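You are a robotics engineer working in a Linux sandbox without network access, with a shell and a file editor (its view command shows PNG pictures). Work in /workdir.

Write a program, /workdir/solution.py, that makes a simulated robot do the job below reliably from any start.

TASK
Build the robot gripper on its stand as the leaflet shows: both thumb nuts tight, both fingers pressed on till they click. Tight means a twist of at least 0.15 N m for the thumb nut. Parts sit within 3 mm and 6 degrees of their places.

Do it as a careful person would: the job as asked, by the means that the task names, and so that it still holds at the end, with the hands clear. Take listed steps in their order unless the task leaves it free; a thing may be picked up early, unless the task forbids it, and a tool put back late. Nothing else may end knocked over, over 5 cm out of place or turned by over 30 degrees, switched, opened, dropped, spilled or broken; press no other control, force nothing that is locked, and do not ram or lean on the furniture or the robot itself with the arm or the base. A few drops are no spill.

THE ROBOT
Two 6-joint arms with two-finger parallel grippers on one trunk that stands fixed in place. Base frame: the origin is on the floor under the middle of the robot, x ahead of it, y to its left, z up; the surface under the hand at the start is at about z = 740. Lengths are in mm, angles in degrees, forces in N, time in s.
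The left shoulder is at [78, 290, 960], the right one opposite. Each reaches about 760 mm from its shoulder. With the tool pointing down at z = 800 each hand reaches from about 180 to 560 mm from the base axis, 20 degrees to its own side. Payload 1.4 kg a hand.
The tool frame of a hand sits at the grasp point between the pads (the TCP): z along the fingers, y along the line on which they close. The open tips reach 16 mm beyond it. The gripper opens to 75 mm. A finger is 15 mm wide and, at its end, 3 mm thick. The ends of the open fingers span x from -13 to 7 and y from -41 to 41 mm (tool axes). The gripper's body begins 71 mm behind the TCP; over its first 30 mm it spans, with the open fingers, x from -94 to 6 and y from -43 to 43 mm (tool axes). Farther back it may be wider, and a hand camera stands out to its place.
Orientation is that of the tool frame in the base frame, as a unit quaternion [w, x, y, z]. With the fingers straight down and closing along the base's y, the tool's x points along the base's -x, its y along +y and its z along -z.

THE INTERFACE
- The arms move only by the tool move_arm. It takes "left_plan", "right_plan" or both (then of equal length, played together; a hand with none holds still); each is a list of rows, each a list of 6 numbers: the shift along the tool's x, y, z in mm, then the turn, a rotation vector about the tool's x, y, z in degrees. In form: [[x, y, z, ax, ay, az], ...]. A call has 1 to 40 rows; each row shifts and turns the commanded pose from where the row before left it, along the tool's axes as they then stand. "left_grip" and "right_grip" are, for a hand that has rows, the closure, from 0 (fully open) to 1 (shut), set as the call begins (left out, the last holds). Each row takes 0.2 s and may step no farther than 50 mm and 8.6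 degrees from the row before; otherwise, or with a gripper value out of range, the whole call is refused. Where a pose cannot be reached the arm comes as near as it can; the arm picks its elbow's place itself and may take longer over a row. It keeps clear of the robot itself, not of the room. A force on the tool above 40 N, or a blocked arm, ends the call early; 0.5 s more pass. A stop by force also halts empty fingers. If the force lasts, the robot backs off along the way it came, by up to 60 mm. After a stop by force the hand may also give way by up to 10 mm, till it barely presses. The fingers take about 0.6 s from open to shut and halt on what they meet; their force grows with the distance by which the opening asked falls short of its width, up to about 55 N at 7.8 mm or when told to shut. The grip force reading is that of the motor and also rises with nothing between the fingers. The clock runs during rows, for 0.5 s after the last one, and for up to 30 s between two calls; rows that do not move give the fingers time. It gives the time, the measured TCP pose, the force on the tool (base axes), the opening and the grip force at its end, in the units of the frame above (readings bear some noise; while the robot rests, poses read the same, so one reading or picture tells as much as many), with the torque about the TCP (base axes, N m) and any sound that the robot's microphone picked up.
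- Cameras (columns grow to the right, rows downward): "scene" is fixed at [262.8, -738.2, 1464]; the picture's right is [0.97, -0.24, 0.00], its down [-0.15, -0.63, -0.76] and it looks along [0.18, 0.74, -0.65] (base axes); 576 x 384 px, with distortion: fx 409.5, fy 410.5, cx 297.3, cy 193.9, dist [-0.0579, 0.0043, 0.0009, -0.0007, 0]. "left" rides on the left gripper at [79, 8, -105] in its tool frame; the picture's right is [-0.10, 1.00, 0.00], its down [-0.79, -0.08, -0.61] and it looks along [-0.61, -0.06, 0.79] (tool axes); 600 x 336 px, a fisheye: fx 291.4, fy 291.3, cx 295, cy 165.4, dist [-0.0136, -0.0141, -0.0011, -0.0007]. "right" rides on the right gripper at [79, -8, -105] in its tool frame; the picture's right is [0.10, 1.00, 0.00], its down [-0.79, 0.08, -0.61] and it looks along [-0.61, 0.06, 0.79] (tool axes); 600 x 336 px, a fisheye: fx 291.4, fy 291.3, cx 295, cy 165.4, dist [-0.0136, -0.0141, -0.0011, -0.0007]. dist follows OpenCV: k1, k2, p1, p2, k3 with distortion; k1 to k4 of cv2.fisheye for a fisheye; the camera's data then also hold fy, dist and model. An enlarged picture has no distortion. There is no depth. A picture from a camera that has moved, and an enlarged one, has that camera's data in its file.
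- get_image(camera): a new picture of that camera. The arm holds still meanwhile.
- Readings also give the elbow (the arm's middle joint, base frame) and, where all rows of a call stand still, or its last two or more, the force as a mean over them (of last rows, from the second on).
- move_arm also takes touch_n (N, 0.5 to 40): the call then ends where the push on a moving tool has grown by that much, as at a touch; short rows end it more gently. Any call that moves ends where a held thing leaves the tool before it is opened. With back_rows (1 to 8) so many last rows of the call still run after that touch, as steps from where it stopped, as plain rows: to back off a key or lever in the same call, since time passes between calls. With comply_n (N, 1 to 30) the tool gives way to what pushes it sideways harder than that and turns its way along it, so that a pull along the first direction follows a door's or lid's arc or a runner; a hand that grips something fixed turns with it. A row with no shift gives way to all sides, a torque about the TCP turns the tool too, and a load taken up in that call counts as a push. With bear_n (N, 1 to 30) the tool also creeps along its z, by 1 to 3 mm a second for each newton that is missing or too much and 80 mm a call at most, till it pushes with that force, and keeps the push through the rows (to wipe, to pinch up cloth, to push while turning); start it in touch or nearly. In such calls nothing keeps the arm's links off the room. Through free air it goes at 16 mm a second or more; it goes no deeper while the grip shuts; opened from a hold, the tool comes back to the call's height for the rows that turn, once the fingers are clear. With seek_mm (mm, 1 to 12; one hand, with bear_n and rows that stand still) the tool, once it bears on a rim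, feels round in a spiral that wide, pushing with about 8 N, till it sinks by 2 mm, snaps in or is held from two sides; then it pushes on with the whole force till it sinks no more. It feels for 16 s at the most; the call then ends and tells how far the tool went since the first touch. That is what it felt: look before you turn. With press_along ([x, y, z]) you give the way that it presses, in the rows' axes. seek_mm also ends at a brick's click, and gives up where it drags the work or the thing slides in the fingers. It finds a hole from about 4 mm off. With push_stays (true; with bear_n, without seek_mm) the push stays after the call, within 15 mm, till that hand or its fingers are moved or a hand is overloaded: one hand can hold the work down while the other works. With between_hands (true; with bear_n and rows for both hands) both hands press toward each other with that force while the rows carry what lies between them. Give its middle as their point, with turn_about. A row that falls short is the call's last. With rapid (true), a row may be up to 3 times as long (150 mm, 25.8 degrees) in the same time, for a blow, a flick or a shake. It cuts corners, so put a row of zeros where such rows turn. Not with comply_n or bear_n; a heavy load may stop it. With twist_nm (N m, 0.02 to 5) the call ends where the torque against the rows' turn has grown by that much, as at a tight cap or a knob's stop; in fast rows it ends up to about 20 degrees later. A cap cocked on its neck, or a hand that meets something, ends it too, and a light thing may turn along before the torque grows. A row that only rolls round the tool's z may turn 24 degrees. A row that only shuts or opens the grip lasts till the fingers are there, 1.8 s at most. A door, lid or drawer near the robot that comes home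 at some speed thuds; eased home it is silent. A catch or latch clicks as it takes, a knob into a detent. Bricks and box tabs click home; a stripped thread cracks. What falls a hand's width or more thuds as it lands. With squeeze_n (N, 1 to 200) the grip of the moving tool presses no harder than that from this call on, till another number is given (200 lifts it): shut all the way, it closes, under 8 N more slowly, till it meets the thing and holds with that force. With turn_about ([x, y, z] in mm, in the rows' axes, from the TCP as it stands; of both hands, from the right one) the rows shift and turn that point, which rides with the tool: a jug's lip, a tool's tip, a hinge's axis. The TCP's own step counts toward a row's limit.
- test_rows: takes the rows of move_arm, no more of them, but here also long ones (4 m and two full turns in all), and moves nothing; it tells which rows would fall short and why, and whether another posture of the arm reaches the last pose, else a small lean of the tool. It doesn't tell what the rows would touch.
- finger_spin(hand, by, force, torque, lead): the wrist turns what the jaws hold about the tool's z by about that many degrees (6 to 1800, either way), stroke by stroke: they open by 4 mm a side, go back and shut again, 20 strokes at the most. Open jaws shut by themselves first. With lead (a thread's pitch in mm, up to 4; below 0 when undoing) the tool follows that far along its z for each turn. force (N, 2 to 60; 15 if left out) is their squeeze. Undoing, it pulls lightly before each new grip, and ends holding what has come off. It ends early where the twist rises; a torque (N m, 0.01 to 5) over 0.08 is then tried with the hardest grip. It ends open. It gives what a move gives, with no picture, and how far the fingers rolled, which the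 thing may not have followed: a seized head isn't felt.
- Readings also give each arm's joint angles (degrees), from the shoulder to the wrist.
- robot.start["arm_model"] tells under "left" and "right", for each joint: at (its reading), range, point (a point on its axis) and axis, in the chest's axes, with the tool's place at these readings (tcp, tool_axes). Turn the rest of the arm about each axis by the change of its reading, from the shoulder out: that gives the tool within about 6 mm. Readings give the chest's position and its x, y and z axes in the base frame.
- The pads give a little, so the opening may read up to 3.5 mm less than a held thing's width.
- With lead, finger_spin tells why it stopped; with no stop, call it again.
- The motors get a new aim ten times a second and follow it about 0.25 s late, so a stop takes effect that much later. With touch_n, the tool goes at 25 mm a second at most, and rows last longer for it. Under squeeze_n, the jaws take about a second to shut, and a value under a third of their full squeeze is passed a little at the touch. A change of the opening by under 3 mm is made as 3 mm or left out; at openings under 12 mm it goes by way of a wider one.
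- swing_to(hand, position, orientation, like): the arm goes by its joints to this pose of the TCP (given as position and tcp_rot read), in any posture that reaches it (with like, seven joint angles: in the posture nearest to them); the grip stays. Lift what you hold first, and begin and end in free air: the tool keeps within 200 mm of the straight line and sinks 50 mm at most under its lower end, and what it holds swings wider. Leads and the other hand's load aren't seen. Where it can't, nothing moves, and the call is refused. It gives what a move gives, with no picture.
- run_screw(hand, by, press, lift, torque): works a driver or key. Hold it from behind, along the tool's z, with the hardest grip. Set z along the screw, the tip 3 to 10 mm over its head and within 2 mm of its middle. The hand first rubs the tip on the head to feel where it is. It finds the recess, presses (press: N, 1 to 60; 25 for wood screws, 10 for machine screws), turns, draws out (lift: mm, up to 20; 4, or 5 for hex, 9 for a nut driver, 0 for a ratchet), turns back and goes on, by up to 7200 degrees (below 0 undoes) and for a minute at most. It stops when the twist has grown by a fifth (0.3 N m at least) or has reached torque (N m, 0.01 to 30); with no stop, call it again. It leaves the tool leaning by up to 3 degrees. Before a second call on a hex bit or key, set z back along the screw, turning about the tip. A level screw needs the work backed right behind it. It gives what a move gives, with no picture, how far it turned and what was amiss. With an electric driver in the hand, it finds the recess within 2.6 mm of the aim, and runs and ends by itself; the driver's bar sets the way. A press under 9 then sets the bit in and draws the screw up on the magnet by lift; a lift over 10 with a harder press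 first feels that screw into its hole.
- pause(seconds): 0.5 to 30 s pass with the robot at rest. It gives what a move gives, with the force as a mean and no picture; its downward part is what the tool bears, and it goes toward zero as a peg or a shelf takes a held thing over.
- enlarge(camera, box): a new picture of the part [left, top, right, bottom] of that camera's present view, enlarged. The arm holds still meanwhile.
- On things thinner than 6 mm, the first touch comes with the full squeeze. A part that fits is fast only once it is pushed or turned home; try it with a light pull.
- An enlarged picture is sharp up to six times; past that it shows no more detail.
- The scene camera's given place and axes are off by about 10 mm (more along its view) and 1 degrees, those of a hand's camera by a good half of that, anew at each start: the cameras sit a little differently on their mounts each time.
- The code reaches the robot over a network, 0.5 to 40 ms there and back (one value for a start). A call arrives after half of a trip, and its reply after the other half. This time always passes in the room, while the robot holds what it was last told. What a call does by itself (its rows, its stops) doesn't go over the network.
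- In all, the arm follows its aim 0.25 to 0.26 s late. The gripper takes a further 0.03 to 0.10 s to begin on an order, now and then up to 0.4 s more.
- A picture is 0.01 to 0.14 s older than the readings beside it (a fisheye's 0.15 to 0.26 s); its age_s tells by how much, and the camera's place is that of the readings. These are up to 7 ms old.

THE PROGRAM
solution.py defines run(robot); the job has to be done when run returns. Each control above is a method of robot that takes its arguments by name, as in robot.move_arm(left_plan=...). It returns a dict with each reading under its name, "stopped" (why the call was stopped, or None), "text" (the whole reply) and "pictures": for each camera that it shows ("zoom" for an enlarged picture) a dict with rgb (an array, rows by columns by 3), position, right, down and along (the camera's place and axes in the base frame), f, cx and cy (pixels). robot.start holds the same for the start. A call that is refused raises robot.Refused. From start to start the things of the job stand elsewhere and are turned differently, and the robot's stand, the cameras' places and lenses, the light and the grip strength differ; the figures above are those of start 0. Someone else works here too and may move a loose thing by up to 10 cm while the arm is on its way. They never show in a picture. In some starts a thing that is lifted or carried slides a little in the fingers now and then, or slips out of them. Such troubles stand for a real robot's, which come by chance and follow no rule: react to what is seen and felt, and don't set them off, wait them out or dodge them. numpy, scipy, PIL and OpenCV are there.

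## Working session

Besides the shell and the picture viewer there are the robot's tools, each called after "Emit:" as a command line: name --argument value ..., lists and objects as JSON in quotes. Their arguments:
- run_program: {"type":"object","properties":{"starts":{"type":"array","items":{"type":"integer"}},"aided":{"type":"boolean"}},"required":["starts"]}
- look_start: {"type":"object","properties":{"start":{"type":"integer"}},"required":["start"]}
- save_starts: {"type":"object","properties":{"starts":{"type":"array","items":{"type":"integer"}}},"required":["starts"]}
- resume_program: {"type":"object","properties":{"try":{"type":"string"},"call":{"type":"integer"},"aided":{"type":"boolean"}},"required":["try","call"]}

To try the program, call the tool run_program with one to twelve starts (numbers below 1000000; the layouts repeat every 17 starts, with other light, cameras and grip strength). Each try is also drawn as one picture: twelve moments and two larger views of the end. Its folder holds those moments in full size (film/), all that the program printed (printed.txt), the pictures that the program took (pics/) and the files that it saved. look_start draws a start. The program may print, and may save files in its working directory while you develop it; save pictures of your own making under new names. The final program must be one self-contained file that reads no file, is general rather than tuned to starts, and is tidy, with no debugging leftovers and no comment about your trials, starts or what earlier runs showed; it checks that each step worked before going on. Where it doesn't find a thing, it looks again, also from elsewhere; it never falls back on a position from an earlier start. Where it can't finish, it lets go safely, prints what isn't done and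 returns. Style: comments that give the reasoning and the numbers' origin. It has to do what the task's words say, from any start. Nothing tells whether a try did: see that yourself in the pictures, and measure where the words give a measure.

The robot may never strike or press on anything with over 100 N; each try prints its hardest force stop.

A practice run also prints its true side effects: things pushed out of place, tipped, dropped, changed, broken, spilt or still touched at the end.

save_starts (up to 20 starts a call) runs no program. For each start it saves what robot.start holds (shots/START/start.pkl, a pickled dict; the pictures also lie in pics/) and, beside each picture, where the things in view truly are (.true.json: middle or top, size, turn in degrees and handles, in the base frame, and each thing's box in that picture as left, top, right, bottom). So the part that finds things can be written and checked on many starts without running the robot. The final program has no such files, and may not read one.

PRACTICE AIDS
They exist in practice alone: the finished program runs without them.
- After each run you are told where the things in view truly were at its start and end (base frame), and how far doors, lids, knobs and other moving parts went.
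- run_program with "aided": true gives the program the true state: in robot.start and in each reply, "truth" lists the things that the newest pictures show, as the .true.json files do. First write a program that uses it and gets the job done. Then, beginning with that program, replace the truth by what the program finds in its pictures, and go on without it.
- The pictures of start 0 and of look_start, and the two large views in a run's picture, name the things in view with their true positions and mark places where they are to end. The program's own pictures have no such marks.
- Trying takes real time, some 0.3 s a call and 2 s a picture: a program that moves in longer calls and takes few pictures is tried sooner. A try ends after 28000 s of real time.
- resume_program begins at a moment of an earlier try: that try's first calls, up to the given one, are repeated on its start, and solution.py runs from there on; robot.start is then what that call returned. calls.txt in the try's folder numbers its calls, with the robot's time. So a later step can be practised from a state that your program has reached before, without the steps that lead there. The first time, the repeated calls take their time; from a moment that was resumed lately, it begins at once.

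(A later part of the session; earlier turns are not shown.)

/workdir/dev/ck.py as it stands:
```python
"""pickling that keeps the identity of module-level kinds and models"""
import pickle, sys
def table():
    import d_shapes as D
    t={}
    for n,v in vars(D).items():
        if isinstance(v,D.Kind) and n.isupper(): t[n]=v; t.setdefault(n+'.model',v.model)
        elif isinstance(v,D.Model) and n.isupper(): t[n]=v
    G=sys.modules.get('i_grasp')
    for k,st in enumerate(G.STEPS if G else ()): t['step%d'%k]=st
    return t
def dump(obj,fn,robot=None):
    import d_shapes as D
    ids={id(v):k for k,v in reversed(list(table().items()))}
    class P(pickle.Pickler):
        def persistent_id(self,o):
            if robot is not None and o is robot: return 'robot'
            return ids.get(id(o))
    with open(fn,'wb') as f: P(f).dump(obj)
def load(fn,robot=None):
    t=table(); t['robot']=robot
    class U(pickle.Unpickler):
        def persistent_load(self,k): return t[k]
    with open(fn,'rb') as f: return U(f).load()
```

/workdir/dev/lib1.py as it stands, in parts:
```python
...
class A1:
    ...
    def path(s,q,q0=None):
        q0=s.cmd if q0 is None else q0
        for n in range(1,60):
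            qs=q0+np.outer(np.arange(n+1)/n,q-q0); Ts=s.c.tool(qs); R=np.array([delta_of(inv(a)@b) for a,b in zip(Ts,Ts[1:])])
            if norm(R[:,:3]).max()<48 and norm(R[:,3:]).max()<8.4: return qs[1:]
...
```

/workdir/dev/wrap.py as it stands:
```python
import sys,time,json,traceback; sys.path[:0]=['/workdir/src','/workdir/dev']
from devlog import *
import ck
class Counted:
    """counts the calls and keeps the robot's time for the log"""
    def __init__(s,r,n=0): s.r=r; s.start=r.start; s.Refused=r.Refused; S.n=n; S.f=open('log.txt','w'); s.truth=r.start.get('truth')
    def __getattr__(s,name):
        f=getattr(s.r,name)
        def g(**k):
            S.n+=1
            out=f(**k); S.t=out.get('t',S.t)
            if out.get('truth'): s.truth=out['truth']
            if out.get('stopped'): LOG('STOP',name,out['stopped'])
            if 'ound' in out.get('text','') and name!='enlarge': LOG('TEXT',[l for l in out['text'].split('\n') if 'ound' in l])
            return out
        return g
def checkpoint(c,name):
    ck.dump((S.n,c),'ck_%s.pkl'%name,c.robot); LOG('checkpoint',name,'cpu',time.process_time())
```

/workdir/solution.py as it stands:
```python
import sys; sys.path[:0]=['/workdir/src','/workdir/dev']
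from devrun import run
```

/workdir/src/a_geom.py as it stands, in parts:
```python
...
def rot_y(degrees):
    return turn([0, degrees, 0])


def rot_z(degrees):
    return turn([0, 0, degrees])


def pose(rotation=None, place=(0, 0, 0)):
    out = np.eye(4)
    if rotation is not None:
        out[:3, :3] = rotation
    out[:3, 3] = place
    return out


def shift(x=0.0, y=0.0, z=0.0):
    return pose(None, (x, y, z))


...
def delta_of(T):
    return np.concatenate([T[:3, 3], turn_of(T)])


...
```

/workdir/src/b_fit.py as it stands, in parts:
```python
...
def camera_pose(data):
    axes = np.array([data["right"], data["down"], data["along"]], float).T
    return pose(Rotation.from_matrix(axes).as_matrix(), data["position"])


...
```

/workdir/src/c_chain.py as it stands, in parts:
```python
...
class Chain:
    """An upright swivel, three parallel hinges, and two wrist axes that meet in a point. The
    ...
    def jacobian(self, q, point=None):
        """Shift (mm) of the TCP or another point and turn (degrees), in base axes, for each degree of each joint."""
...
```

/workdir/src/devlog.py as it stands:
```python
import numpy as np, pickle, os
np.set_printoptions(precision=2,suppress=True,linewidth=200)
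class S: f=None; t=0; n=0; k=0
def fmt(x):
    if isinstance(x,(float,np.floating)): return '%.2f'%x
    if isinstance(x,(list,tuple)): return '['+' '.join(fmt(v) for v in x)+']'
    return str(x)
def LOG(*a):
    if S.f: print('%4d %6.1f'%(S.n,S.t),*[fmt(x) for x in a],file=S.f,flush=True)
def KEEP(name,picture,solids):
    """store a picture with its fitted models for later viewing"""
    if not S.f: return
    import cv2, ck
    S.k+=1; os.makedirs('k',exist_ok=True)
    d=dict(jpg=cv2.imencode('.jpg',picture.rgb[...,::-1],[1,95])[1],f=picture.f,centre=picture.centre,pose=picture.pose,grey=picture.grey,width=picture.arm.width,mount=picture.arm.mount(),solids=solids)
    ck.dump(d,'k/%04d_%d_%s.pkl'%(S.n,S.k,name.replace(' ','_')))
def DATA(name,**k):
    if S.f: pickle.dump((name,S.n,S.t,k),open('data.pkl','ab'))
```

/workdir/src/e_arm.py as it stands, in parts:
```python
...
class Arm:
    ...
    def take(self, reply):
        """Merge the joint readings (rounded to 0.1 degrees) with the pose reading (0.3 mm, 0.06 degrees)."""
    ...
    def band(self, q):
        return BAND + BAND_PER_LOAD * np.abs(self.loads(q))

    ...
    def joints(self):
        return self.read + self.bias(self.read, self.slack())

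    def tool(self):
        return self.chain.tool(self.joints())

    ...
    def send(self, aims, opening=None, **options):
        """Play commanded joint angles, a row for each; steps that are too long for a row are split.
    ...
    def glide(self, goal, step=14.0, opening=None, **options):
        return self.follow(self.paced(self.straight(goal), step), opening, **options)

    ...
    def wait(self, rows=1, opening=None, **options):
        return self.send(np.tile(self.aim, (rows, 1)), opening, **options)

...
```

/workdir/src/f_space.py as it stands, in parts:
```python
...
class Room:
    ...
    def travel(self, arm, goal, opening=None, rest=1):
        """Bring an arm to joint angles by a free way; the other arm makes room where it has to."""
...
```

Emit:
resume_program --try "016_start25" --call 67

```text
start 25: the program ran to its end; ended at 260 s after 109 calls; force stops 0; side effects: gripper capacitor is still touched; picture: runs/018_start25/film.png
truly, at the start (base frame, mm): gear motor middle [534.0, -172.0, 769.0], turned -170.0 degrees; driver board middle [439.0, 147.0, 764.0], turned -88.0 degrees; capacitor middle [504.0, -28.0, 755.0], turned -115.0 degrees; gripper shell middle [441.0, 347.0, 763.0], turned -47.0 degrees; guide deck middle [308.0, 395.0, 748.0], turned -96.0 degrees; brass pinion middle [536.0, 126.0, 750.0], turned 58.0 degrees; slotted cover middle [602.0, -343.0, 761.0], turned -121.0 degrees; toothed rack middle [203.0, 375.0, 757.0], turned 107.0 degrees; finger pad middle [210.0, -438.0, 753.0], turned -43.0 degrees; toothed rack middle [386.0, 102.0, 757.0], turned -90.0 degrees; finger pad middle [427.0, -443.0, 753.0], turned 40.0 degrees; camera mast middle [441.0, 97.0, 776.0], turned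 -88.0 degrees; wrist camera middle [276.0, -363.0, 752.0], turned 160.0 degrees; thumb nut middle [266.0, -202.0, 749.0], turned -112.0 degrees; gripper finger middle [241.0, 4.0, 748.0], turned 53.0 degrees; thumb nut middle [444.0, -137.0, 749.0], turned -41.0 degrees
truly, at the end (base frame, mm): gear motor middle [414.0, -45.0, 808.0], turned 100.0 degrees; driver board middle [439.0, 147.0, 764.0], turned -88.0 degrees; capacitor middle [416.0, -73.0, 808.0], turned 154.0 degrees; gripper shell middle [441.0, 347.0, 763.0], turned -47.0 degrees; guide deck middle [308.0, 395.0, 748.0], turned -96.0 degrees; brass pinion middle [536.0, 126.0, 750.0], turned 58.0 degrees; slotted cover middle [602.0, -343.0, 761.0], turned -121.0 degrees; toothed rack middle [203.0, 375.0, 757.0], turned 107.0 degrees; finger pad middle [210.0, -438.0, 753.0], turned -43.0 degrees; toothed rack middle [386.0, 102.0, 757.0], turned -90.0 degrees; finger pad middle [427.0, -443.0, 753.0], turned 40.0 degrees; camera mast middle [441.0, 97.0, 776.0], turned -88.0 degrees; wrist camera middle [276.0, -363.0, 752.0], turned 160.0 degrees; thumb nut middle [266.0, -202.0, 749.0], turned -112.0 degrees; gripper finger middle [241.0, 4.0, 748.0], turned 53.0 degrees; thumb nut middle [444.0, -137.0, 749.0], turned -41.0 degrees
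```

```bash
cd /workdir; cut -c1-220 runs/018_start25/log.txt | grep -v observe | sed 's/  */ /g' | sed -n '18,200p'
```

```text
 89 162.5 gate [-1.02 -1.06 -3.33 -0.79 0.55 -0. ]
 89 162.5 nudge [ 1.02 1.06 3.33 0.79 -0.55 0. ] [ 0. 0. -0.79 0.62 0. 0.32] [ 0.78 0.53 -1. 1. 0.54 -1. ]
 90 163.8 gate [-1.33 -1.05 -1.65 -0.85 0.66 -0. ]
 90 163.8 nudge [ 1.33 1.05 1.65 0.85 -0.66 0. ] [ 0. 0. -0.31 0. 0. 0.1 ] [ 0.82 0.52 -1. 1. 0.56 0.86]
 92 166.9 dip to 0 [ 1.62 -0.57 -0.31 -0.19 -0.24 0. ] [ 8.5 6.1 -0.1]
 93 167.9 dip to -2.00 [ 0.93 -0.05 -0.66 -0.2 -0.24 0. ] [ 8.2 4.7 -0.3]
 95 167.9 down [-0.54 -0.39 -0.77 0.02 -0.35 0. ]
 100 173.0 SEATED motor [-0.48 -0.93 -0.56 -0.6 -0.22 0. ]
 100 173.0 checkpoint 1 cpu 4.51
 100 173.0 plan capacitor@[502, -28, 755]/0.67 1.61 [[l [502. -28.] 16 20 0.20] [l seat 16 20 1.41]]
 103 180.3 hover 0.85 [ 4.88 -0.86 -4.84 0.27 1.66 -0.23]
 105 182.4 at grip 0.81 [-2.88 1.34 0.01 -0.11 -0.16 0.04]
 107 183.7 at grip 0.83 [-0.33 -0.36 -0.8 0.02 -0.09 -0.01]
 108 186.3 shut 14.70 16.00 32.00
 110 188.1 in hand 0.90 [-0.58 -0.39 -0.68 -0.13 1.18 0.05] 14.70
 110 188.1 plan capacitor@[509, -28, 755]/0.67 2.34 [[l seat 16 21 2.34]]
 110 188.1 watcher False 4272 0 469.84 0.30 -0.01
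 112 194.3 gate [-2.48 -0.83 38.72 0.5 -0.02 -0. ]
 114 196.4 gate [-2.53 -2.85 0. 0.48 0.79 -0. ]
 114 196.4 nudge [ 2.53 2.85 -0. -0.48 -0.79 0. ] [-0.47 0. 0. 0. 0. 0.67] [-1. 0.57 1. -1. -1. -0.77]
 115 197.9 gate [-2.03 -0.7 -1.17 0.34 1.06 -0. ]
 115 197.9 nudge [ 2.03 0.7 1.17 -0.34 -1.06 0. ] [-0.12 0. 0. 0. 0. -1.44] [-1. 0.77 0.49 -0.6 -0.95 0.73]
 116 199.2 gate [-0.76 0.26 -1.67 0.34 0.76 0. ]
 116 199.2 nudge [ 0.76 -0.26 1.67 -0.34 -0.76 -0. ] [ 0. 0. 0. 0. -0.11 -1.18] [-1. 0.77 0.36 -0.6 -0.81 -1. ]
 118 200.6 gate [ 0.39 -0.59 -2.55 0.05 0.6 -0. ]
 118 200.6 nudge [-0.39 0.59 2.55 -0.05 -0.6 0. ] [-0.09 0. 0. 0. 0. 1.1 ] [-1. 0.57 0.98 -0.76 -1. -1. ]
 119 202.0 gate [-1.07 1.32 -4.04 -0.07 1.2 0. ]
 120 203.3 gate [-0.09 2.61 -2.87 0.56 0.24 0. ]
 120 203.3 nudge [ 0.09 -2.61 2.87 -0.56 -0.24 -0. ] [ 0.17 -0.32 0. -0.25 0. 0.29] [ 0.99 -1. 0.83 -1. 0.47 0.73]
 122 205.8 dip to -2.00 [-0.33 0.99 5.54 0.19 0.4 0. ] [ 0.9 -1.7 6.8]
 123 205.8 down [-0.22 -1.31 5.98 0.4 0.35 -0. ]
 124 207.3 gate [ 1.52 -0.34 4.34 0.14 0.19 -0. ]
 126 208.4 gate [ 0.15 -1.23 0. -0.26 0.2 -0. ]
 126 208.4 nudge [-0.15 1.23 -0. 0.26 -0.2 0. ] [ 0. -0.23 0.41 0. 0. -1.16] [ 0.58 -1. 1. -1. 0.64 0.89]
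 127 209.9 gate [ 1.24 0.26 0. -0.13 -0.29 0. ]
 127 209.9 nudge [-1.24 -0.26 -0. 0.13 0.29 -0. ] [ 0. 0. 0. -0.07 0. 1.66] [ 0.7 -1. 0.54 -0.99 0.46 -1. ]
 128 211.2 gate [ 1.18 -0.19 0. -0.29 -0.07 -0. ]
 128 211.2 nudge [-1.18 0.19 -0. 0.29 0.07 0. ] [0. 0. 0. 0. 0. 1.32] [ 0.73 -1. 0.5 -0.93 0.3 1. ]
 130 212.6 gate [ 0.8 -2.52 0. -0.4 0.25 0. ]
 130 212.6 nudge [-0.8 2.52 -0. 0.4 -0.25 -0. ] [ 0. -0.47 0.84 0. 0. -1.77] [ 0.47 -1. 1. -0.86 0.2 0.77]
 131 214.0 gate [ 0.12 0.8 -0.23 -0.09 0.01 -0. ]
 131 214.0 nudge [-0.12 -0.8 0.23 0.09 -0.01 0. ] [ 0. 0. 0. 0. -0.35 -0.85] [ 0.68 -1. 0.27 -0.49 0.3 -1. ]
 132 215.3 gate [-0.05 0.14 -0.2 -0.3 -0.09 0. ]
 133 217.1 dip to -2.00 [-0.61 -0.41 4.97 -0.09 0.18 -0. ] [ 3. -0.4 8.1]
 134 217.1 down [ 0.01 -2.12 5.82 0.09 0.17 -0. ]
 135 218.3 gate [ 1.28 -0.49 1.92 0.08 -0.03 -0. ]
 137 219.5 gate [ 0.39 -2.65 0.43 -0.54 -0.27 -0. ]
 137 219.5 nudge [-0.39 2.65 -0.43 0.54 0.27 0. ] [ 0. -0.42 0.85 0. 0. -2.39] [ 0.56 -1. 1. -0.98 -1. 0.96]
 138 220.9 gate [ 2.01 -1.49 0.39 -0.66 -1.06 0. ]
 138 220.9 nudge [-2.01 1.49 -0.39 0.66 1.06 -0. ] [ 0. -0.22 0.47 0. 0. 0.69] [ 0.79 -1. 0.73 -0.59 -0.74 -0.64]
 139 222.3 gate [ 0.06 -0.39 0.17 -0.53 -0.63 0. ]
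 139 222.3 nudge [-0.06 0.39 -0.17 0.53 0.63 -0. ] [0. 0. 0. 0. 0.17 0.55] [ 0.76 -1. 0.68 -0.57 -0.76 0.62]
 141 223.6 gate [-1.28 -0.97 0. -0.17 -0.26 -0. ]
 141 223.6 nudge [ 1.28 0.97 -0. 0.17 0.26 0. ] [ 0. 0. 0. 0. 0.42 -0.25] [ 0.51 -1. 0.99 -0.87 0.81 0.81]
 142 225.1 gate [-0.35 1.48 0. 0.13 -0.76 -0. ]
 142 225.1 nudge [ 0.35 -1.48 -0. -0.13 0.76 0. ] [ 0. 0. 0. 0. -0.61 -2.12] [ 0.61 -0.98 -0.09 -0.31 0.67 -0.74]
 143 226.4 gate [-0.11 0.21 0. -0.26 -1.14 -0. ]
 144 228.2 dip to -2.00 [ 1.12 -1.38 4.22 -0.46 -0.43 -0. ] [-6.1 4.3 3.1]
 145 228.2 down [ 1.24 -3.69 5.83 -0.58 -0.48 -0. ]
 146 229.4 gate [ 0.5 -1.79 0.46 -0.61 -0.33 0. ]
 148 230.5 gate [ 0.2 -1.23 0. 0.04 -0.07 -0. ]
 148 230.5 nudge [-0.2 1.23 -0. -0.04 0.07 0. ] [ 0. 0. 0. 0.37 0. -1.17] [-1. 0.79 -0.71 0.86 0.46 -1. ]
 149 232.0 gate [-0.34 1.14 0. 0.3 -0.12 0. ]
 149 232.0 nudge [ 0.34 -1.14 -0. -0.3 0.12 -0. ] [ 0. 0.23 -0.41 0. 0. 0.92] [-1. 0.96 -1. 1. 0.5 -1. ]
 150 233.3 gate [-0.79 1.87 0. 0.54 0.1 0. ]
 150 233.3 nudge [ 0.79 -1.87 -0. -0.54 -0.1 -0. ] [ 0. 0.36 -0.65 0. 0. 1.21] [-1. 1. -1. 1. 0.23 0.93]
 152 234.7 gate [-0.79 0.16 0. 0.63 0.58 -0. ]
 152 234.7 nudge [ 0.79 -0.16 -0. -0.63 -0.58 0. ] [ 0. 0. 0. 0. 0. -0.91] [-1. 0.83 -0.88 0.71 0.24 0.82]
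 153 236.1 gate [ 0.03 1.72 -0.69 0.75 0.43 -0. ]
 153 236.1 nudge [-0.03 -1.72 0.69 -0.75 -0.43 0. ] [ 0. 0.2 -0.54 0. 0. 1.97] [-0.89 0.87 -1. 0.95 0.23 -1. ]
 154 237.5 gate [-0.65 0.43 -0.99 0.6 1.12 0. ]
 154 237.5 nudge [ 0.65 -0.43 0.99 -0.6 -1.12 -0. ] [ 0. 0. -0.11 0. 0. -0.28] [-0.88 0.95 -1. 0.95 0.27 0.5 ]
 156 240.6 dip to -2.00 [ 0.18 -0.3 5.67 -0.23 -0.06 -0. ] [ 5.7 -4.3 0.2]
 157 240.6 down [ 0.87 -1.75 5.6 -0.25 -0.1 -0. ]
 158 241.8 gate [ 1.23 0.63 0.53 -0.16 -0.39 -0. ]
 160 242.9 gate [ 0.72 -1.01 0.64 -0.06 -0.1 -0. ]
 160 242.9 nudge [-0.72 1.01 -0.64 0.06 0.1 0. ] [ 0. 0. 0. 0.3 0. -0.3] [ 0.62 0.82 -1. 1. -1. 0.87]
 161 244.4 gate [-1.5 1.6 0. 0.42 0.51 -0. ]
 161 244.4 nudge [ 1.5 -1.6 -0. -0.42 -0.51 0. ] [ 0. 0.3 -0.54 0. 0. 0. ] [ 0.76 0.77 -1. 0.75 -0.87 -1. ]
 162 245.7 gate [-0.97 0.05 0. 0.33 0.67 0. ]
 162 245.7 nudge [ 0.97 -0.05 -0. -0.33 -0.67 -0. ] [ 0. 0. 0. 0. 0. -1.12] [ 0.75 0.87 -1. 0.35 -0.64 -1. ]
 164 247.1 gate [ 1.45 -2.38 0. 0.13 -0.15 -0. ]
 164 247.1 nudge [-1.45 2.38 -0. -0.13 0.15 0. ] [ 0. 0. 0. 0.7 0. -0.98] [ 0.56 0.63 -0.29 0.18 -0.66 -1. ]
 165 248.5 gate [-0.62 1.35 0. 0.7 0.13 0. ]
 165 248.5 nudge [ 0.62 -1.35 -0. -0.7 -0.13 -0. ] [ 0. 0.26 -0.47 0. 0. 0.81] [ 0.71 0.79 -0.9 1. -0.62 -1. ]
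 166 249.9 gate [-0.12 0.27 0. 0.67 0.33 0. ]
 167 251.6 dip to -2.00 [ 0.33 0.48 5.54 0.11 -0.19 -0. ] [ 6.3 -6.2 0.8]
 168 251.6 down [-0.07 -1.39 5.73 0.11 -0.04 -0. ]
 169 252.9 gate [-0.9 -0.05 1.01 -0.02 0.23 0. ]
 171 254.0 gate [-0.11 -1.13 0.62 0.16 -0.04 -0. ]
 171 254.0 nudge [ 0.11 1.13 -0.62 -0.16 0.04 0. ] [ 0. -0.12 0.34 0. 0. -1.37] [-1. -1. 1. -1. 0.58 -1. ]
 172 255.5 gate [ 2.89 0.01 0. 0.16 -0.97 -0. ]
 172 255.5 nudge [-2.89 -0.01 -0. -0.16 0.97 0. ] [ 0. -0.04 0. 0. 0. 3.4 ] [-0.84 -1. 0.19 -0.55 0.22 -1. ]
 173 256.8 gate [-0.3 -0.09 0. 0.07 0.24 -0. ]
 174 258.6 dip to -2.00 [-0.84 -0.98 5.45 -0.11 0.05 0. ] [ 7.1 -5.5 1.7]
 175 258.6 down [-0.21 -1.36 5.77 0.06 -0.02 0. ]
 176 259.8 Traceback (most recent call last):
 File "/workdir/dev/devrun.py", line 26, in run
 c.do_step(step); checkpoint(c,str(k+1))
 ~~~~~~~~~^^^^^^
 File "/workdir/src/j_work.py", line 351, in do_step
 return self.fit_part(holder, step, part, opening)
 ~~~~~~~~~~~~~^^^^^^^^^^^^^^^^^^^^^^^^^^^^^
 File "/workdir/src/j_work.py", line 327, in fit_part
 raise Halt("the %s won't go in" % thing.kind.name)
e_arm.Halt: the capacitor won't go in
```

```bash
cd /workdir && cat > dev/da.py <<'E'
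import pickle,sys,glob,numpy as np
np.set_printoptions(precision=2,suppress=True,linewidth=200)
def load(run):
    out=[]
    with open(glob.glob('/workdir/runs/%s*/data.pkl'%run)[0],'rb') as f:
        while True:
            try: out.append(pickle.load(f))
            except EOFError: return out
if __name__=='__main__':
    D=load(sys.argv[1]); j=[int(a) for a in sys.argv[2].split(',')]; lo,hi=int(sys.argv[3]),int(sys.argv[4])
    for name,n,t,k in D:
        if name=='send' and lo<=n<=hi:
            a0,r0=k['was']; a1=k['aims'][-1]; r1=k['read']
            print(n,k['side'][0],' | '.join('%5.2f %5.2f %5.2f (%4.2f)'%(a1[i]-a0[i],r1[i]-r0[i],a1[i]-r1[i],k['band'][i]) for i in j))
E
python dev/da.py 018 0,1,2,3,4,5 111 173
```

```text
111 l  8.80  8.28  0.22 (0.37) | -12.66 -16.12  1.85 (1.57) | 15.49 15.88 -2.00 (0.78) |  0.82  0.50  1.41 (0.71) | -28.40 -27.47 -0.62 (0.71) | -78.30 -78.20 -0.61 (0.58)
113 l -0.96 -0.39 -0.43 (0.37) |  1.78  2.14  1.22 (1.58) |  7.68  5.19  1.00 (0.77) | -9.56 -7.08 -1.21 (0.71) | -0.46 -0.41 -0.67 (0.71) | -0.13 -0.36 -0.42 (0.58)
115 l -0.29 -0.29 -0.52 (0.37) |  0.00 -0.31  1.21 (1.58) |  0.00  1.17  0.38 (0.77) |  0.00 -0.94 -0.43 (0.71) |  0.00 -0.05 -0.68 (0.71) |  1.96  1.09  0.43 (0.58)
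116 l  0.00 -0.13 -0.38 (0.37) |  0.00  0.01  1.21 (1.57) |  0.00  0.10  0.28 (0.77) |  0.00  0.00 -0.43 (0.71) |  0.00 -0.10 -0.58 (0.71) | -2.59 -1.48 -0.69 (0.58)
117 l  0.00  0.01 -0.39 (0.37) |  0.00  0.01  1.20 (1.57) |  0.00  0.11  0.17 (0.77) |  0.00 -0.08 -0.35 (0.71) | -0.21  0.02 -0.80 (0.71) | -1.06 -0.90 -0.85 (0.58)
119 l -0.01 -0.18 -0.31 (0.37) |  0.00 -0.25  1.15 (1.57) |  0.00  0.84 -0.08 (0.77) |  0.00 -0.43 -0.11 (0.71) |  0.00 -0.26 -0.58 (0.72) |  2.82  1.21  0.68 (0.58)
120 l  1.24  0.57  0.36 (0.37) | -3.69 -0.59 -1.95 (1.57) |  1.34  0.62  0.64 (0.77) | -1.14 -0.49 -0.76 (0.72) |  2.33  1.41  0.33 (0.71) |  0.05  0.31  0.42 (0.58)
121 l  0.11  0.22  0.25 (0.37) | -0.06 -0.07 -1.95 (1.57) |  0.00  0.02  0.62 (0.77) | -0.21  0.01 -0.98 (0.72) |  0.00  0.09  0.24 (0.71) |  0.42  0.40  0.45 (0.58)
122 l -1.01 -0.49 -0.27 (0.37) |  3.86  0.09  1.82 (1.57) |  1.85  0.59  1.88 (0.77) | -2.56 -0.81 -2.73 (0.72) | -1.34 -0.49 -0.61 (0.71) | -1.38 -0.11 -0.83 (0.58)
124 l  0.00 -0.19 -0.20 (0.37) | -3.84 -0.61 -1.73 (1.58) | -4.47 -1.51 -0.50 (0.78) |  5.22  1.86  0.48 (0.72) |  0.00 -0.09 -0.58 (0.71) |  0.00 -0.13 -0.73 (0.58)
125 l  0.84  0.35  0.29 (0.37) | -0.48 -0.40 -1.82 (1.57) |  2.86  1.51  0.85 (0.78) | -2.89 -1.40 -1.01 (0.72) |  1.31  0.24  0.49 (0.71) |  1.57  0.30  0.54 (0.58)
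127 l  0.00 -0.05  0.26 (0.37) |  0.05 -0.28 -1.73 (1.57) | -0.15  0.74  0.42 (0.78) |  0.00 -0.44 -0.71 (0.72) |  0.00  0.13  0.33 (0.71) | -2.57 -1.33 -0.72 (0.58)
128 l  0.00 -0.01  0.27 (0.37) |  0.00 -0.06 -1.67 (1.57) |  0.00  0.03  0.39 (0.78) | -0.24 -0.28 -0.67 (0.72) |  0.00  0.11  0.22 (0.71) |  3.12  1.71  0.69 (0.58)
129 l  0.00  0.00  0.27 (0.37) |  0.00 -0.01 -1.66 (1.57) |  0.00  0.08  0.31 (0.78) |  0.00 -0.22 -0.46 (0.72) |  0.00 -0.00  0.22 (0.71) |  1.20  1.41  0.48 (0.58)
131 l  0.00 -0.08  0.25 (0.37) | -0.27 -0.51 -1.72 (1.57) |  0.60  1.26  0.21 (0.78) |  0.00 -0.27 -0.36 (0.72) |  0.00 -0.07  0.22 (0.71) | -3.12 -1.95 -0.73 (0.58)
132 l  0.00  0.00  0.25 (0.37) |  0.00 -0.03 -1.69 (1.57) |  0.00  0.07  0.14 (0.78) |  0.00 -0.02 -0.34 (0.72) | -1.42 -0.50 -0.70 (0.71) | -0.83 -1.00 -0.55 (0.58)
133 l  0.15  0.10  0.30 (0.37) |  4.29  0.63  1.97 (1.57) |  1.22  0.13  1.22 (0.77) | -2.12 -0.38 -2.08 (0.72) |  1.54  0.20  0.65 (0.71) |  1.36  0.31  0.49 (0.58)
135 l  0.00 -0.12  0.34 (0.37) | -3.96 -0.54 -1.78 (1.57) | -3.63 -1.15 -0.70 (0.78) |  4.43  1.54  0.65 (0.72) |  0.00  0.16  0.43 (0.71) |  0.00  0.12  0.28 (0.58)
136 l -0.02  0.03  0.29 (0.37) | -0.30 -0.48 -1.60 (1.57) |  2.03  1.11  0.22 (0.78) | -2.17 -1.00 -0.52 (0.72) | -1.37 -0.23 -0.71 (0.71) |  0.37  0.07  0.58 (0.58)
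138 l  0.00 -0.08  0.29 (0.37) | -0.18 -0.34 -1.78 (1.57) |  0.44  0.67  0.57 (0.78) |  0.00 -0.28 -0.43 (0.72) |  0.00 -0.19 -0.53 (0.71) | -3.83 -2.90 -0.37 (0.58)
139 l  0.00  0.01  0.28 (0.37) | -0.17 -0.20 -1.74 (1.57) |  0.35  0.40  0.53 (0.78) |  0.00 -0.02 -0.41 (0.72) |  0.00  0.01 -0.54 (0.71) |  1.80  1.07  0.36 (0.58)
140 l  0.00 -0.02  0.30 (0.37) |  0.00 -0.09 -1.65 (1.56) |  0.00  0.31  0.21 (0.78) |  0.00  0.01 -0.42 (0.72) |  1.36  0.20  0.62 (0.71) |  0.70  0.53  0.53 (0.58)
142 l  0.00 -0.04  0.23 (0.37) |  0.00 -0.42 -1.53 (1.56) |  0.00  0.84 -0.07 (0.78) |  0.00 -0.41 -0.22 (0.72) |  0.37  0.47  0.48 (0.71) | -1.48 -0.57 -0.43 (0.58)
143 l  0.00  0.01  0.22 (0.37) |  0.00 -0.07 -1.46 (1.56) |  0.00  0.02 -0.09 (0.78) |  0.00 -0.00 -0.22 (0.72) | -1.99 -0.72 -0.79 (0.71) | -2.21 -2.00 -0.64 (0.58)
144 l -1.05 -0.48 -0.36 (0.37) |  4.95  1.27  2.21 (1.57) | -1.46 -0.63 -0.92 (0.77) | -0.81 -0.21 -0.81 (0.72) | -0.62 -0.70 -0.71 (0.71) |  0.03 -0.10 -0.51 (0.58)
146 l  0.00 -0.13 -0.34 (0.37) | -4.24 -0.55 -1.76 (1.57) | -1.37 -0.80 -0.91 (0.78) |  3.16  1.50  0.63 (0.72) |  0.00 -0.15 -0.61 (0.71) |  0.00 -0.11 -0.50 (0.58)
147 l -0.06  0.01 -0.41 (0.37) |  3.72  0.40  1.55 (1.57) | -0.92 -0.69 -1.14 (0.77) |  1.32  1.11  0.84 (0.71) |  1.49  0.49  0.38 (0.71) | -0.15 -0.11 -0.54 (0.58)
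149 l  0.00 -0.09 -0.39 (0.37) |  0.00 -0.25  1.50 (1.57) |  0.00  0.55 -1.10 (0.77) |  0.52  0.14  1.00 (0.71) |  0.00 -0.03  0.36 (0.71) | -1.11 -1.04 -0.66 (0.58)
150 l  0.00  0.01 -0.40 (0.37) |  0.24  0.04  1.70 (1.57) | -0.31  0.04 -1.45 (0.77) |  0.00  0.03  0.96 (0.71) |  0.00  0.19  0.16 (0.71) |  2.31  1.11  0.54 (0.58)
151 l  0.00 -0.00 -0.39 (0.37) |  0.24  0.29  1.65 (1.57) | -0.36 -0.51 -1.30 (0.77) |  0.00  0.29  0.67 (0.71) |  0.00 -0.01  0.17 (0.71) |  1.18  1.19  0.53 (0.58)
153 l  0.00 -0.12 -0.33 (0.37) |  0.00 -0.05  1.36 (1.57) |  0.00  0.42 -1.10 (0.77) |  0.00 -0.17  0.68 (0.71) |  0.00  0.01  0.17 (0.71) | -2.19 -0.95 -0.76 (0.58)
154 l  0.00 -0.00 -0.33 (0.37) |  0.46  0.32  1.50 (1.58) | -0.65 -0.49 -1.25 (0.77) |  0.00  0.01  0.67 (0.71) |  0.00 -0.02  0.19 (0.71) |  3.47  2.42  0.29 (0.58)
155 l  0.00 -0.00 -0.33 (0.37) |  0.00  0.09  1.41 (1.58) | -0.08 -0.20 -1.14 (0.77) |  0.00  0.01  0.66 (0.71) |  0.00  0.01  0.18 (0.71) | -1.39 -0.32 -0.78 (0.58)
156 l  1.05  0.39  0.34 (0.37) | -4.07 -1.62 -1.05 (1.57) |  5.95  3.89  0.92 (0.77) | -6.13 -3.79 -1.67 (0.72) |  0.70  0.28  0.60 (0.71) |  1.51  0.21  0.53 (0.58)
158 l  0.00 -0.07  0.33 (0.37) | -0.88 -0.69 -1.55 (1.57) | -3.58 -0.43 -1.57 (0.78) |  4.17  1.07  1.21 (0.72) |  0.00  0.28  0.28 (0.71) |  0.00  0.14  0.31 (0.58)
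159 l  0.03  0.03  0.33 (0.37) |  3.56  0.52  1.49 (1.57) | -0.47 -0.78 -1.25 (0.78) |  0.58  0.81  0.97 (0.72) | -1.32 -0.31 -0.73 (0.71) |  0.27  0.07  0.52 (0.58)
161 l  0.00 -0.05  0.28 (0.37) |  0.00  0.09  1.20 (1.57) |  0.00 -0.01 -0.84 (0.77) |  0.46  0.74  0.53 (0.71) |  0.00 -0.17 -0.62 (0.71) | -1.72 -0.49 -0.72 (0.58)
162 l  0.00  0.00  0.28 (0.37) |  0.64  0.47  1.37 (1.57) | -0.95 -0.73 -1.06 (0.77) |  0.00  0.28  0.25 (0.71) |  0.00 -0.17 -0.46 (0.71) |  0.00 -0.02 -0.71 (0.58)
163 l  0.00  0.01  0.27 (0.37) |  0.00  0.10  1.27 (1.58) |  0.00 -0.30 -0.76 (0.77) |  0.00 -0.00  0.26 (0.71) |  0.00 -0.02 -0.44 (0.71) | -1.11 -1.20 -0.62 (0.58)
165 l  0.00 -0.05  0.26 (0.37) |  0.00 -0.24  1.24 (1.57) |  0.00  0.47 -0.70 (0.77) |  1.45  0.69  0.89 (0.71) |  0.00 -0.03 -0.44 (0.71) | -1.01 -0.91 -0.74 (0.58)
166 l  0.00  0.00  0.26 (0.37) |  0.51  0.38  1.37 (1.58) | -0.96 -0.72 -0.93 (0.77) |  0.00  0.28  0.60 (0.71) |  0.00  0.00 -0.45 (0.71) |  2.23  0.90  0.59 (0.58)
167 l -0.97 -0.33 -0.38 (0.37) | -3.38 -1.01 -1.01 (1.57) |  5.18  3.28  0.96 (0.77) | -5.68 -3.31 -1.76 (0.72) | -0.57 -0.00 -1.01 (0.71) |  0.00  0.19  0.40 (0.58)
169 l  0.00 -0.13 -0.32 (0.37) | -0.87 -0.40 -1.76 (1.57) | -3.39 -1.06 -0.83 (0.77) |  4.14  1.67  0.57 (0.72) |  0.00 -0.31 -0.71 (0.71) |  0.00 -0.05  0.41 (0.58)
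170 l  0.00 -0.01 -0.31 (0.37) |  0.00  0.02 -1.78 (1.57) |  1.35 -0.08  0.60 (0.78) | -1.56  0.01 -0.99 (0.72) |  1.54  0.39  0.44 (0.71) | -1.36 -0.09 -0.86 (0.58)
172 l  0.00 -0.09 -0.31 (0.37) |  0.18 -0.23 -1.59 (1.57) | -0.16  0.71  0.15 (0.78) |  0.00 -0.71 -0.40 (0.72) |  0.00  0.25  0.16 (0.71) | -1.21 -1.53 -0.59 (0.58)
173 l  0.00  0.00 -0.31 (0.37) | -0.12 -0.06 -1.65 (1.57) |  0.00  0.02  0.13 (0.78) |  0.00  0.00 -0.40 (0.72) |  0.00 -0.08  0.24 (0.71) |  4.73  3.56  0.58 (0.58)
```

```bash
cd /workdir && python - <<'E'
import sys; sys.path[:0]=['src','dev']
from e_arm import *
import pickle,glob
np.set_printoptions(precision=3,suppress=True,linewidth=200)
for d in sorted(glob.glob('shots/*'),key=lambda s:int(s.split('/')[1]))[:6]:
    st=pickle.load(open(d+'/start.pkl','rb'))
    for side in ('left','right'):
        c=Chain(st['arm_model'][side],np.array(st['chest position']))
        q=np.array(st[side+'_joint angles'])[JOINTS]
        told=pose(Rotation.from_quat(np.roll(st[side+'_tcp_rot'],-1)).as_matrix(),st[side+'_position'])
        print(d,side,c.foot,np.array([c.shoulder,c.upper,c.fore,c.crank,c.neck]),c.hand,delta_of(inv(c.tool(q))@told))
print(st['arm_model']['left'], st['left_joint angles'], st['left_position'], st['left_tcp_rot'], st['chest position'])
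p=st['pictures']['left']; print({k:v for k,v in p.items() if k!='rgb'})
E
ls runs/00*_start*/*.pkl | head -20
```

```text
shots/0 left [ 59.9 300.  959.9] [ 20.    264.01  252.333  13.757  74.   ] [ 44.021   0.034 166.274] [ 0.172 -0.178 -0.05  -0.044  0.013 -0.042]
shots/0 right [  59.9 -300.   959.9] [ 19.99  263.968 252.22   13.769  74.035] [ 44.001   0.018 166.242] [ 0.227  0.124 -0.246 -0.07   0.043 -0.005]
shots/1 left [ 60.1 299.9 960. ] [ 19.99  264.002 252.19   13.773  73.981] [ 44.061   0.017 166.332] [ 0.245  0.231  0.079 -0.013  0.025  0.023]
shots/1 right [  60.1 -300.1  960. ] [ 19.97  263.966 252.262  13.768  73.988] [ 43.975   0.069 166.29 ] [ 0.31   0.051  0.359  0.022  0.039 -0.014]
shots/2 left [ 60.  300.  960.1] [ 20.048 263.965 252.311  13.77   73.979] [ 43.95    0.025 166.304] [ 0.03  -0.145 -0.078 -0.027 -0.182 -0.027]
shots/2 right [  60.  -300.   960.1] [ 19.981 264.043 252.245  13.746  74.016] [ 43.989   0.068 166.261] [ 0.101 -0.284  0.418  0.071  0.126  0.011]
shots/3 left [ 60.  299.9 960. ] [ 20.001 263.95  252.217  13.774  74.02 ] [ 43.972  -0.005 166.299] [-0.188  0.012 -0.052 -0.078  0.009 -0.027]
shots/3 right [  60.  -300.1  960. ] [ 19.946 264.009 252.293  13.771  74.033] [ 43.944   0.026 166.32 ] [ 0.112 -0.044  0.13  -0.053  0.035  0.027]
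shots/4 left [ 60.  300.1 960. ] [ 20.037 263.961 252.235  13.759  74.001] [ 43.976  -0.    166.287] [ 0.171 -0.046  0.063 -0.059  0.027  0.027]
shots/4 right [  60.  -299.9  960. ] [ 20.    263.966 252.222  13.785  74.076] [ 43.997   0.004 166.31 ] [-0.221  0.192  0.04  -0.077 -0.046 -0.049]
shots/5 left [ 60.  300.  960.1] [ 20.006 264.036 252.258  13.757  73.996] [ 44.008   0.043 166.297] [-0.394 -0.191  0.114 -0.066 -0.001  0.027]
shots/5 right [  60.  -300.   960.1] [ 19.997 263.989 252.203  13.764  73.995] [ 43.973  -0.021 166.323] [-0.42  -0.136  0.234 -0.023 -0.054  0.029]
{'at': [-35.35, 5.32, 0.0, 93.16, 81.52, 90.2, -34.79], 'range': [[-148.0, 173.0], [-88.0, 118.0], [0.0, 0.0], [2.0, 175.0], [-88.0, 88.0], [2.0, 178.0], [-118.0, 118.0]], 'point': [[60.0, 300.0, -40.9], [76.3, 311.6, 0.0], [76.3, 311.6, 0.0], [96.3, 325.7, 262.9], [301.2, 471.0, 286.1], [333.4, 493.9, 212.1], [301.1, 471.1, 176.8]], 'axis': [[0.0, 0.0, -1.0], [-0.5786, 0.8156, 0.0], [0.0, 0.0, 0.0], [-0.5786, 0.8156, 0.0], [-0.5786, 0.8156, 0.0], [0.8156, 0.5786, -0.0001], [0.0021, -0.0028, 1.0]], 'slides': [False, False, False, False, False, False, False], 'tcp': [256.8, 471.1, 45.9], 'tool_axes': [[-1.0, -0.0098, 0.0021], [-0.0098, 0.9999, 0.0028], [-0.0021, 0.0028, -1.0]]} [-35.4, 5.3, 0.0, 93.2, 81.5, 90.2, -34.8] [257.0, 471.1, 1005.8] [-0.001, -0.005, 1.0, 0.002] [-0.0, -0.0, 960.1]
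{'position': array([ 178.5,  478.3, 1111.5]), 'right': array([0.088, 0.996, 0.002]), 'down': array([ 0.79 , -0.071,  0.609]), 'along': array([ 0.606, -0.052, -0.793]), 'f': 291.4, 'cx': 295.0, 'cy': 165.4, 'fy': 291.3, 'dist': array([-0.014, -0.014, -0.001, -0.001]), 'model': 'fisheye', 'age_s': 0.2}
runs/006_start10/log.pkl
runs/006_start10/shots.pkl
runs/007_start10/shots.pkl
runs/007_start27/shots.pkl
runs/008_start10/shots.pkl
runs/009_start10/log.pkl
runs/009_start3/log.pkl
```

```bash
cd /workdir && python - <<'E'
import sys; sys.path[:0]=['src','dev']
from i_grasp import *
import pickle,glob,ck
np.set_printoptions(precision=3,suppress=True,linewidth=200)
for side in ('left','right'):
  for d in sorted(glob.glob('shots/*'),key=lambda s:int(s.split('/')[1]))[:6]:
    st=pickle.load(open(d+'/start.pkl','rb'))
    c=Chain(st['arm_model'][side],np.array(st['chest position']))
    q=np.array(st['arm_model'][side]['at'])[JOINTS]
    print(d,side,delta_of(inv(c.tool(q))@camera_pose(st['pictures'][side])),repr(st['pictures'][side]['right'][0]))
n,c=ck.load('runs/016_start25/ck_found.pkl')
for a in c.arms: print(delta_of(a.told_mount), a.told.foot, a.told.upper,a.told.fore,a.told.hand)
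E
ls runs/018_start25/pics | head; cat runs/018_start25/pics/$(ls runs/018_start25/pics | grep json | tail -1)
```

```text
shots/0 left [  79.918    7.842 -105.328  -28.554  -31.335   91.812] np.float64(0.107)
shots/1 left [  78.127    8.094 -105.362  -28.481  -31.336   91.696] np.float64(0.0853)
shots/2 left [  79.909    8.609 -105.122  -28.314  -31.36    91.873] np.float64(0.11)
shots/3 left [  79.427    6.38  -105.602  -28.404  -31.342   91.657] np.float64(0.1068)
shots/4 left [  78.011    7.09  -105.291  -28.442  -31.306   91.79 ] np.float64(0.0868)
shots/5 left [  78.458    8.212 -105.326  -28.313  -31.301   91.773] np.float64(0.0877)
shots/0 right [  79.737   -7.797 -105.264  -30.687  -27.709   81.134] np.float64(-0.1108)
shots/1 right [  78.211   -7.514 -105.366  -30.577  -27.666   81.041] np.float64(-0.0996)
shots/2 right [  79.609   -7.235 -104.94   -30.42   -27.677   81.215] np.float64(-0.1076)
shots/3 right [  79.594   -8.891 -105.334  -30.555  -27.676   80.98 ] np.float64(-0.1098)
shots/4 right [  78.089   -8.372 -105.209  -30.57   -27.669   81.12 ] np.float64(-0.1022)
shots/5 right [  78.203   -7.398 -105.167  -30.448  -27.649   81.123] np.float64(-0.0935)
[  77.88     6.755 -103.311  -28.4    -31.38    91.739] [ 59.7 300.1 960.1] 264.00986723984386 252.18980946897915 [ 43.957  -0.05  166.34 ]
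[  79.665   -8.588 -105.268  -30.558  -27.74    81.097] [  59.7 -299.9  960.1] 264.03486512201374 252.31307932804435 [ 44.031  -0.036 166.317]
087_zoom.json
087_zoom.png
089_zoom.json
089_zoom.png
092_zoom.json
092_zoom.png
094_zoom.json
094_zoom.png
098_zoom.json
098_zoom.png
{"position": [419.6, 28.7, 881.2], "right": [0.9918, -0.1054, 0.072], "down": [-0.1137, -0.4718, 0.8744], "along": [-0.0582, -0.8754, -0.4799], "f": 1080.1, "cx": 291.4, "cy": 439.6, "age_s": 0.234}
```

```bash
cd /workdir && cat > dev/exp1.py <<'E'
from wrap import *
from j_work import *
def run(robot):
    r=Counted(robot); S.n,c=ck.load('/workdir/runs/016_start25/ck_found.pkl',r); c.__class__=Fitter
    for a in c.arms: a.fixed=False; a.span=0
    rng=np.random.default_rng(0)
    a=c.arms[1]
    def show(tag): LOG(tag,a.aim-a.read)
    for T in (pose(rot_z(30)@rot_y(180),(400,-80,900)), pose(rot_z(25)@rot_y(160),(520,-10,900))):
        c.travel(a,a.chain.joints(T),30,rest=2); show('travel')
        for k in range(3):
            a.glide(shift(*rng.uniform(-15,15,3))@T,12,rest=2); show('glide '); 
            for i in range(3): a.wait(1); show(' wait ')
            a.take(r.pause(seconds=3)); show(' pause')
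            a.send([a.aim+[0,0,0,0,0,2],a.aim+[0,0,0,0,0,2]]); show(' j6   ')
            a.send([a.aim+[0,0,0,0,0,-2],a.aim+[0,0,0,0,0,-2]]); show(' j6   ')
            b=a.band(a.read); aim=a.aim.copy()
            a.send([aim+b*s*g for g in np.linspace(1.5,0.3,5) for s in (1,-1)]+[aim,aim]); show(' dith ')
            a.send([aim+b*s*g for g in np.linspace(1.5,0.3,5) for s in (1,1,-1,-1)]+[aim,aim]); show(' dith2')
        for j in range(5):
            for k in range(10):
                d=np.zeros(6); d[j]=0.12*(1 if k<5 else -1)+(2.0*b[j] if k==0 else -2.0*b[j] if k==5 else 0); was=a.read.copy()
                a.send([a.aim+d]*3); LOG('step',j,d[j],a.read-was,(a.aim-a.read)[j])
E
cp solution.py tmp/stub.py; sed -i 's/from devrun/from exp1/' solution.py
```

```text
(no output)
```

Emit:
resume_program --try "016_start25" --call 67

```text
start 25: the program crashed; ended at 245 s after 79 calls; force stops 0; side effects: none; picture: runs/019_start25/film.png
truly, at the start (base frame, mm): gear motor middle [534.0, -172.0, 769.0], turned -170.0 degrees; driver board middle [439.0, 147.0, 764.0], turned -88.0 degrees; capacitor middle [504.0, -28.0, 755.0], turned -115.0 degrees; gripper shell middle [441.0, 347.0, 763.0], turned -47.0 degrees; guide deck middle [308.0, 395.0, 748.0], turned -96.0 degrees; brass pinion middle [536.0, 126.0, 750.0], turned 58.0 degrees; slotted cover middle [602.0, -343.0, 761.0], turned -121.0 degrees; toothed rack middle [203.0, 375.0, 757.0], turned 107.0 degrees; finger pad middle [210.0, -438.0, 753.0], turned -43.0 degrees; toothed rack middle [386.0, 102.0, 757.0], turned -90.0 degrees; finger pad middle [427.0, -443.0, 753.0], turned 40.0 degrees; camera mast middle [441.0, 97.0, 776.0], turned -88.0 degrees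; wrist camera middle [276.0, -363.0, 752.0], turned 160.0 degrees; thumb nut middle [266.0, -202.0, 749.0], turned -112.0 degrees; gripper finger middle [241.0, 4.0, 748.0], turned 53.0 degrees; thumb nut middle [444.0, -137.0, 749.0], turned -41.0 degrees
truly, at the end (base frame, mm): gear motor middle [534.0, -172.0, 769.0], turned -170.0 degrees; driver board middle [439.0, 147.0, 764.0], turned -88.0 degrees; capacitor middle [504.0, -28.0, 755.0], turned -115.0 degrees; gripper shell middle [441.0, 347.0, 763.0], turned -47.0 degrees; guide deck middle [308.0, 395.0, 748.0], turned -96.0 degrees; brass pinion middle [536.0, 126.0, 750.0], turned 58.0 degrees; slotted cover middle [602.0, -343.0, 761.0], turned -121.0 degrees; toothed rack middle [203.0, 375.0, 757.0], turned 107.0 degrees; finger pad middle [210.0, -438.0, 753.0], turned -43.0 degrees; toothed rack middle [386.0, 102.0, 757.0], turned -90.0 degrees; finger pad middle [427.0, -443.0, 753.0], turned 40.0 degrees; camera mast middle [441.0, 97.0, 776.0], turned -88.0 degrees; wrist camera middle [276.0, -363.0, 752.0], turned 160.0 degrees; thumb nut middle [266.0, -202.0, 749.0], turned -112.0 degrees; gripper finger middle [241.0, 4.0, 748.0], turned 53.0 degrees; thumb nut middle [444.0, -137.0, 749.0], turned -41.0 degrees
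Traceback (most recent call last):
  File "/workdir/dev/exp1.py", line 10, in run
    c.travel(a,a.chain.joints(T),30,rest=2); show('travel')
    ~~~~~~~~^^^^^^^^^^^^^^^^^^^^^^^^^^^^^^^
  File "/workdir/src/f_space.py", line 197, in travel
    corners = self.route(arm, goal)
  File "/workdir/src/f_space.py", line 174, in route
    if free(start, goal):
       ~~~~^^^^^^^^^^^^^
  File "/workdir/src/f_space.py", line 165, in free
    shares = np.linspace(0, 1, int(np.abs((b - a) * [10, 10, 8, 5, 4, 2.5]).sum() / 16) + 2)
                               ~~~^^^^^^^^^^^^^^^^^^^^^^^^^^^^^^^^^^^^^^^^^^^^^^^^^^^^^
ValueError: cannot convert float NaN to integer
```

```bash
cd /workdir && cut -c13-200 runs/019_start25/log.txt | sed 's/  */ /g' | awk '/step/{ if(n++%5==0) printf "\n%s %s:",$1,$2; j=$2; gsub(/[][]/," "); split($0,a," "); printf " [%s %s %s]",a[3],a[4+j],a[10]; next} {print}'
```

```text
travel [ 0.34 0.97 -0.69 0.41 0.53 -0.84]
glide [-0.08 -1.34 0.72 -0.66 -0.42 -0.77]
 wait [-0.08 -1.34 0.72 -0.66 -0.42 -0.77]
 wait [-0.02 -1.34 0.72 -0.66 -0.41 -0.76]
 wait [-0.02 -1.34 0.72 -0.67 -0.41 -0.76]
 pause [ 0.01 -1.32 0.64 -0.65 -0.31 -0.68]
 j6 [-0.01 -1.3 0.46 -0.45 -0.31 1.03]
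 j6 [-0.07 -1.24 0.12 -0.16 -0.31 -0.59]
 dith [-0.01 -0.92 -0.07 -0.16 -0.31 -0.37]
 dith2 [ 0.02 -0.03 -0.07 -0.15 -0.01 0.13]
glide [ 0.31 -1.2 -1.7 1.13 0.55 0.71]
 wait [ 0.31 -1.13 -1.72 1.13 0.55 0.71]
 wait [ 0.31 -1.12 -1.7 1.14 0.55 0.71]
 wait [ 0.3 -1.11 -1.7 1.14 0.54 0.62]
 pause [ 0.28 -1.11 -1.6 1.13 0.54 0.65]
 j6 [ 0.3 -1.11 -1.6 1.04 0.64 0.63]
 j6 [ 0.29 -1.1 -1.6 1.04 0.64 -0.76]
 dith [ 0.11 -0.91 -0.71 0.33 0.17 -0.37]
 dith2 [ 0.2 0.1 -0.5 0.14 0.07 0.01]
glide [-0.2 1.28 -1.15 0.51 -0.49 -0.49]
 wait [-0.2 1.28 -1.15 0.51 -0.49 -0.49]
 wait [-0.2 1.26 -1.08 0.49 -0.49 -0.49]
 wait [-0.2 1.26 -1.08 0.49 -0.49 -0.49]
 pause [-0.2 1.27 -1.06 0.51 -0.5 -0.49]
 j6 [-0.2 1.28 -1.05 0.62 -0.4 0.7 ]
 j6 [-0.18 1.27 -1.06 0.62 -0.4 -0.92]
 dith [-0.1 0.68 -0.86 0.5 -0.29 -0.21]
 dith2 [ 0.1 0.1 -0.13 -0.07 0.1 -0.01]

step 0: [0.86 0.58 0.38] [0.12 0.1 0.39] [0.12 0.11 0.41] [0.12 0.1 0.43] [0.12 0.12 0.43]
step 0: [-0.86 -0.32 -0.10] [-0.12 -0.01 -0.22] [-0.12 -0.19 -0.15] [-0.12 -0. -0.27] [-0.12 -0.19 -0.20]
step 1: [2.89 1.42 1.56] [0.12 0.07 1.61] [0.12 0.32 1.40] [0.12 0. 1.52] [0.12 -0.01 1.65]
step 1: [-2.89 -0.11 -1.13] [-0.12 -0. -1.25] [-0.12 -0. -1.37] [-0.12 0.01 -1.49] [-0.12 -0.69 -0.92]
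step 2: [1.56 1.39 -0.20] [0.12 0. -0.09] [0.12 0.79 -0.76] [0.12 -0.01 -0.63] [0.12 -0. -0.51]
step 2: [-1.56 -1. -1.07] [-0.12 -0. -1.19] [-0.12 -0.11 -1.20] [-0.12 -0. -1.32] [-0.12 -0.3 -1.13]
step 3: [1.32 0.53 0.82] [0.12 -0.1 1.05] [0.12 0.57 0.59] [0.12 -0.08 0.79] [0.12 0. 0.91]
step 3: [-1.32 -0.31 -0.10] [-0.12 0. -0.23] [-0.12 0. -0.35] [-0.12 -0.1 -0.36] [-0.12 0.01 -0.49]
step 4: [1.52 0.59 0.94] [0.12 0.21 0.85] [0.12 0.2 0.77] [0.12 0.2 0.69] [0.12 0. 0.80]
step 4: [-1.52 -0.28 -0.43] [-0.12 0. -0.55] [-0.12 -0. -0.67] [-0.12 0. -0.80] [-0.12 0. -0.92]
```

```bash
cd /workdir && cat > dev/exp1.py <<'E'
from wrap import *
from j_work import *
def run(robot):
    r=Counted(robot); S.n,c=ck.load('/workdir/runs/016_start25/ck_found.pkl',r); c.__class__=Fitter
    for a in c.arms: a.fixed=False; a.span=0
    rng=np.random.default_rng(0)
    a=c.arms[1]
    def show(tag):
        J=a.told.jacobian(a.read); tau=np.degrees(J[:3].T@a.force)+1000*J[3:].T@np.array(a.reply['right_moment'])
        LOG(tag,a.aim-a.read,-tau/STIFFNESS); DATA('x',tag=tag,aim=a.aim,read=a.read,tau=tau,raw=a.reply['right_joint angles'])
    for T in (pose(rot_z(30)@rot_y(180),(400,-80,900)),):
        c.travel(a,a.chain.joints(T),30,rest=2); show('travel')
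        for k in range(8):
            a.glide(shift(*rng.uniform(-15,15,3))@T,12,rest=3); show('glide '); 
            a.send([a.aim+[0,0,0,0,0,2]]+[a.aim]*3); show(' j6   ')
        for j in (2,):
            for k in range(50):
                d=np.zeros(6); d[j]=0.2*(1 if k<25 else -1); was=a.read.copy()
                a.send([a.aim+d]*3); show('step')
E
```

```text
(no output)
```

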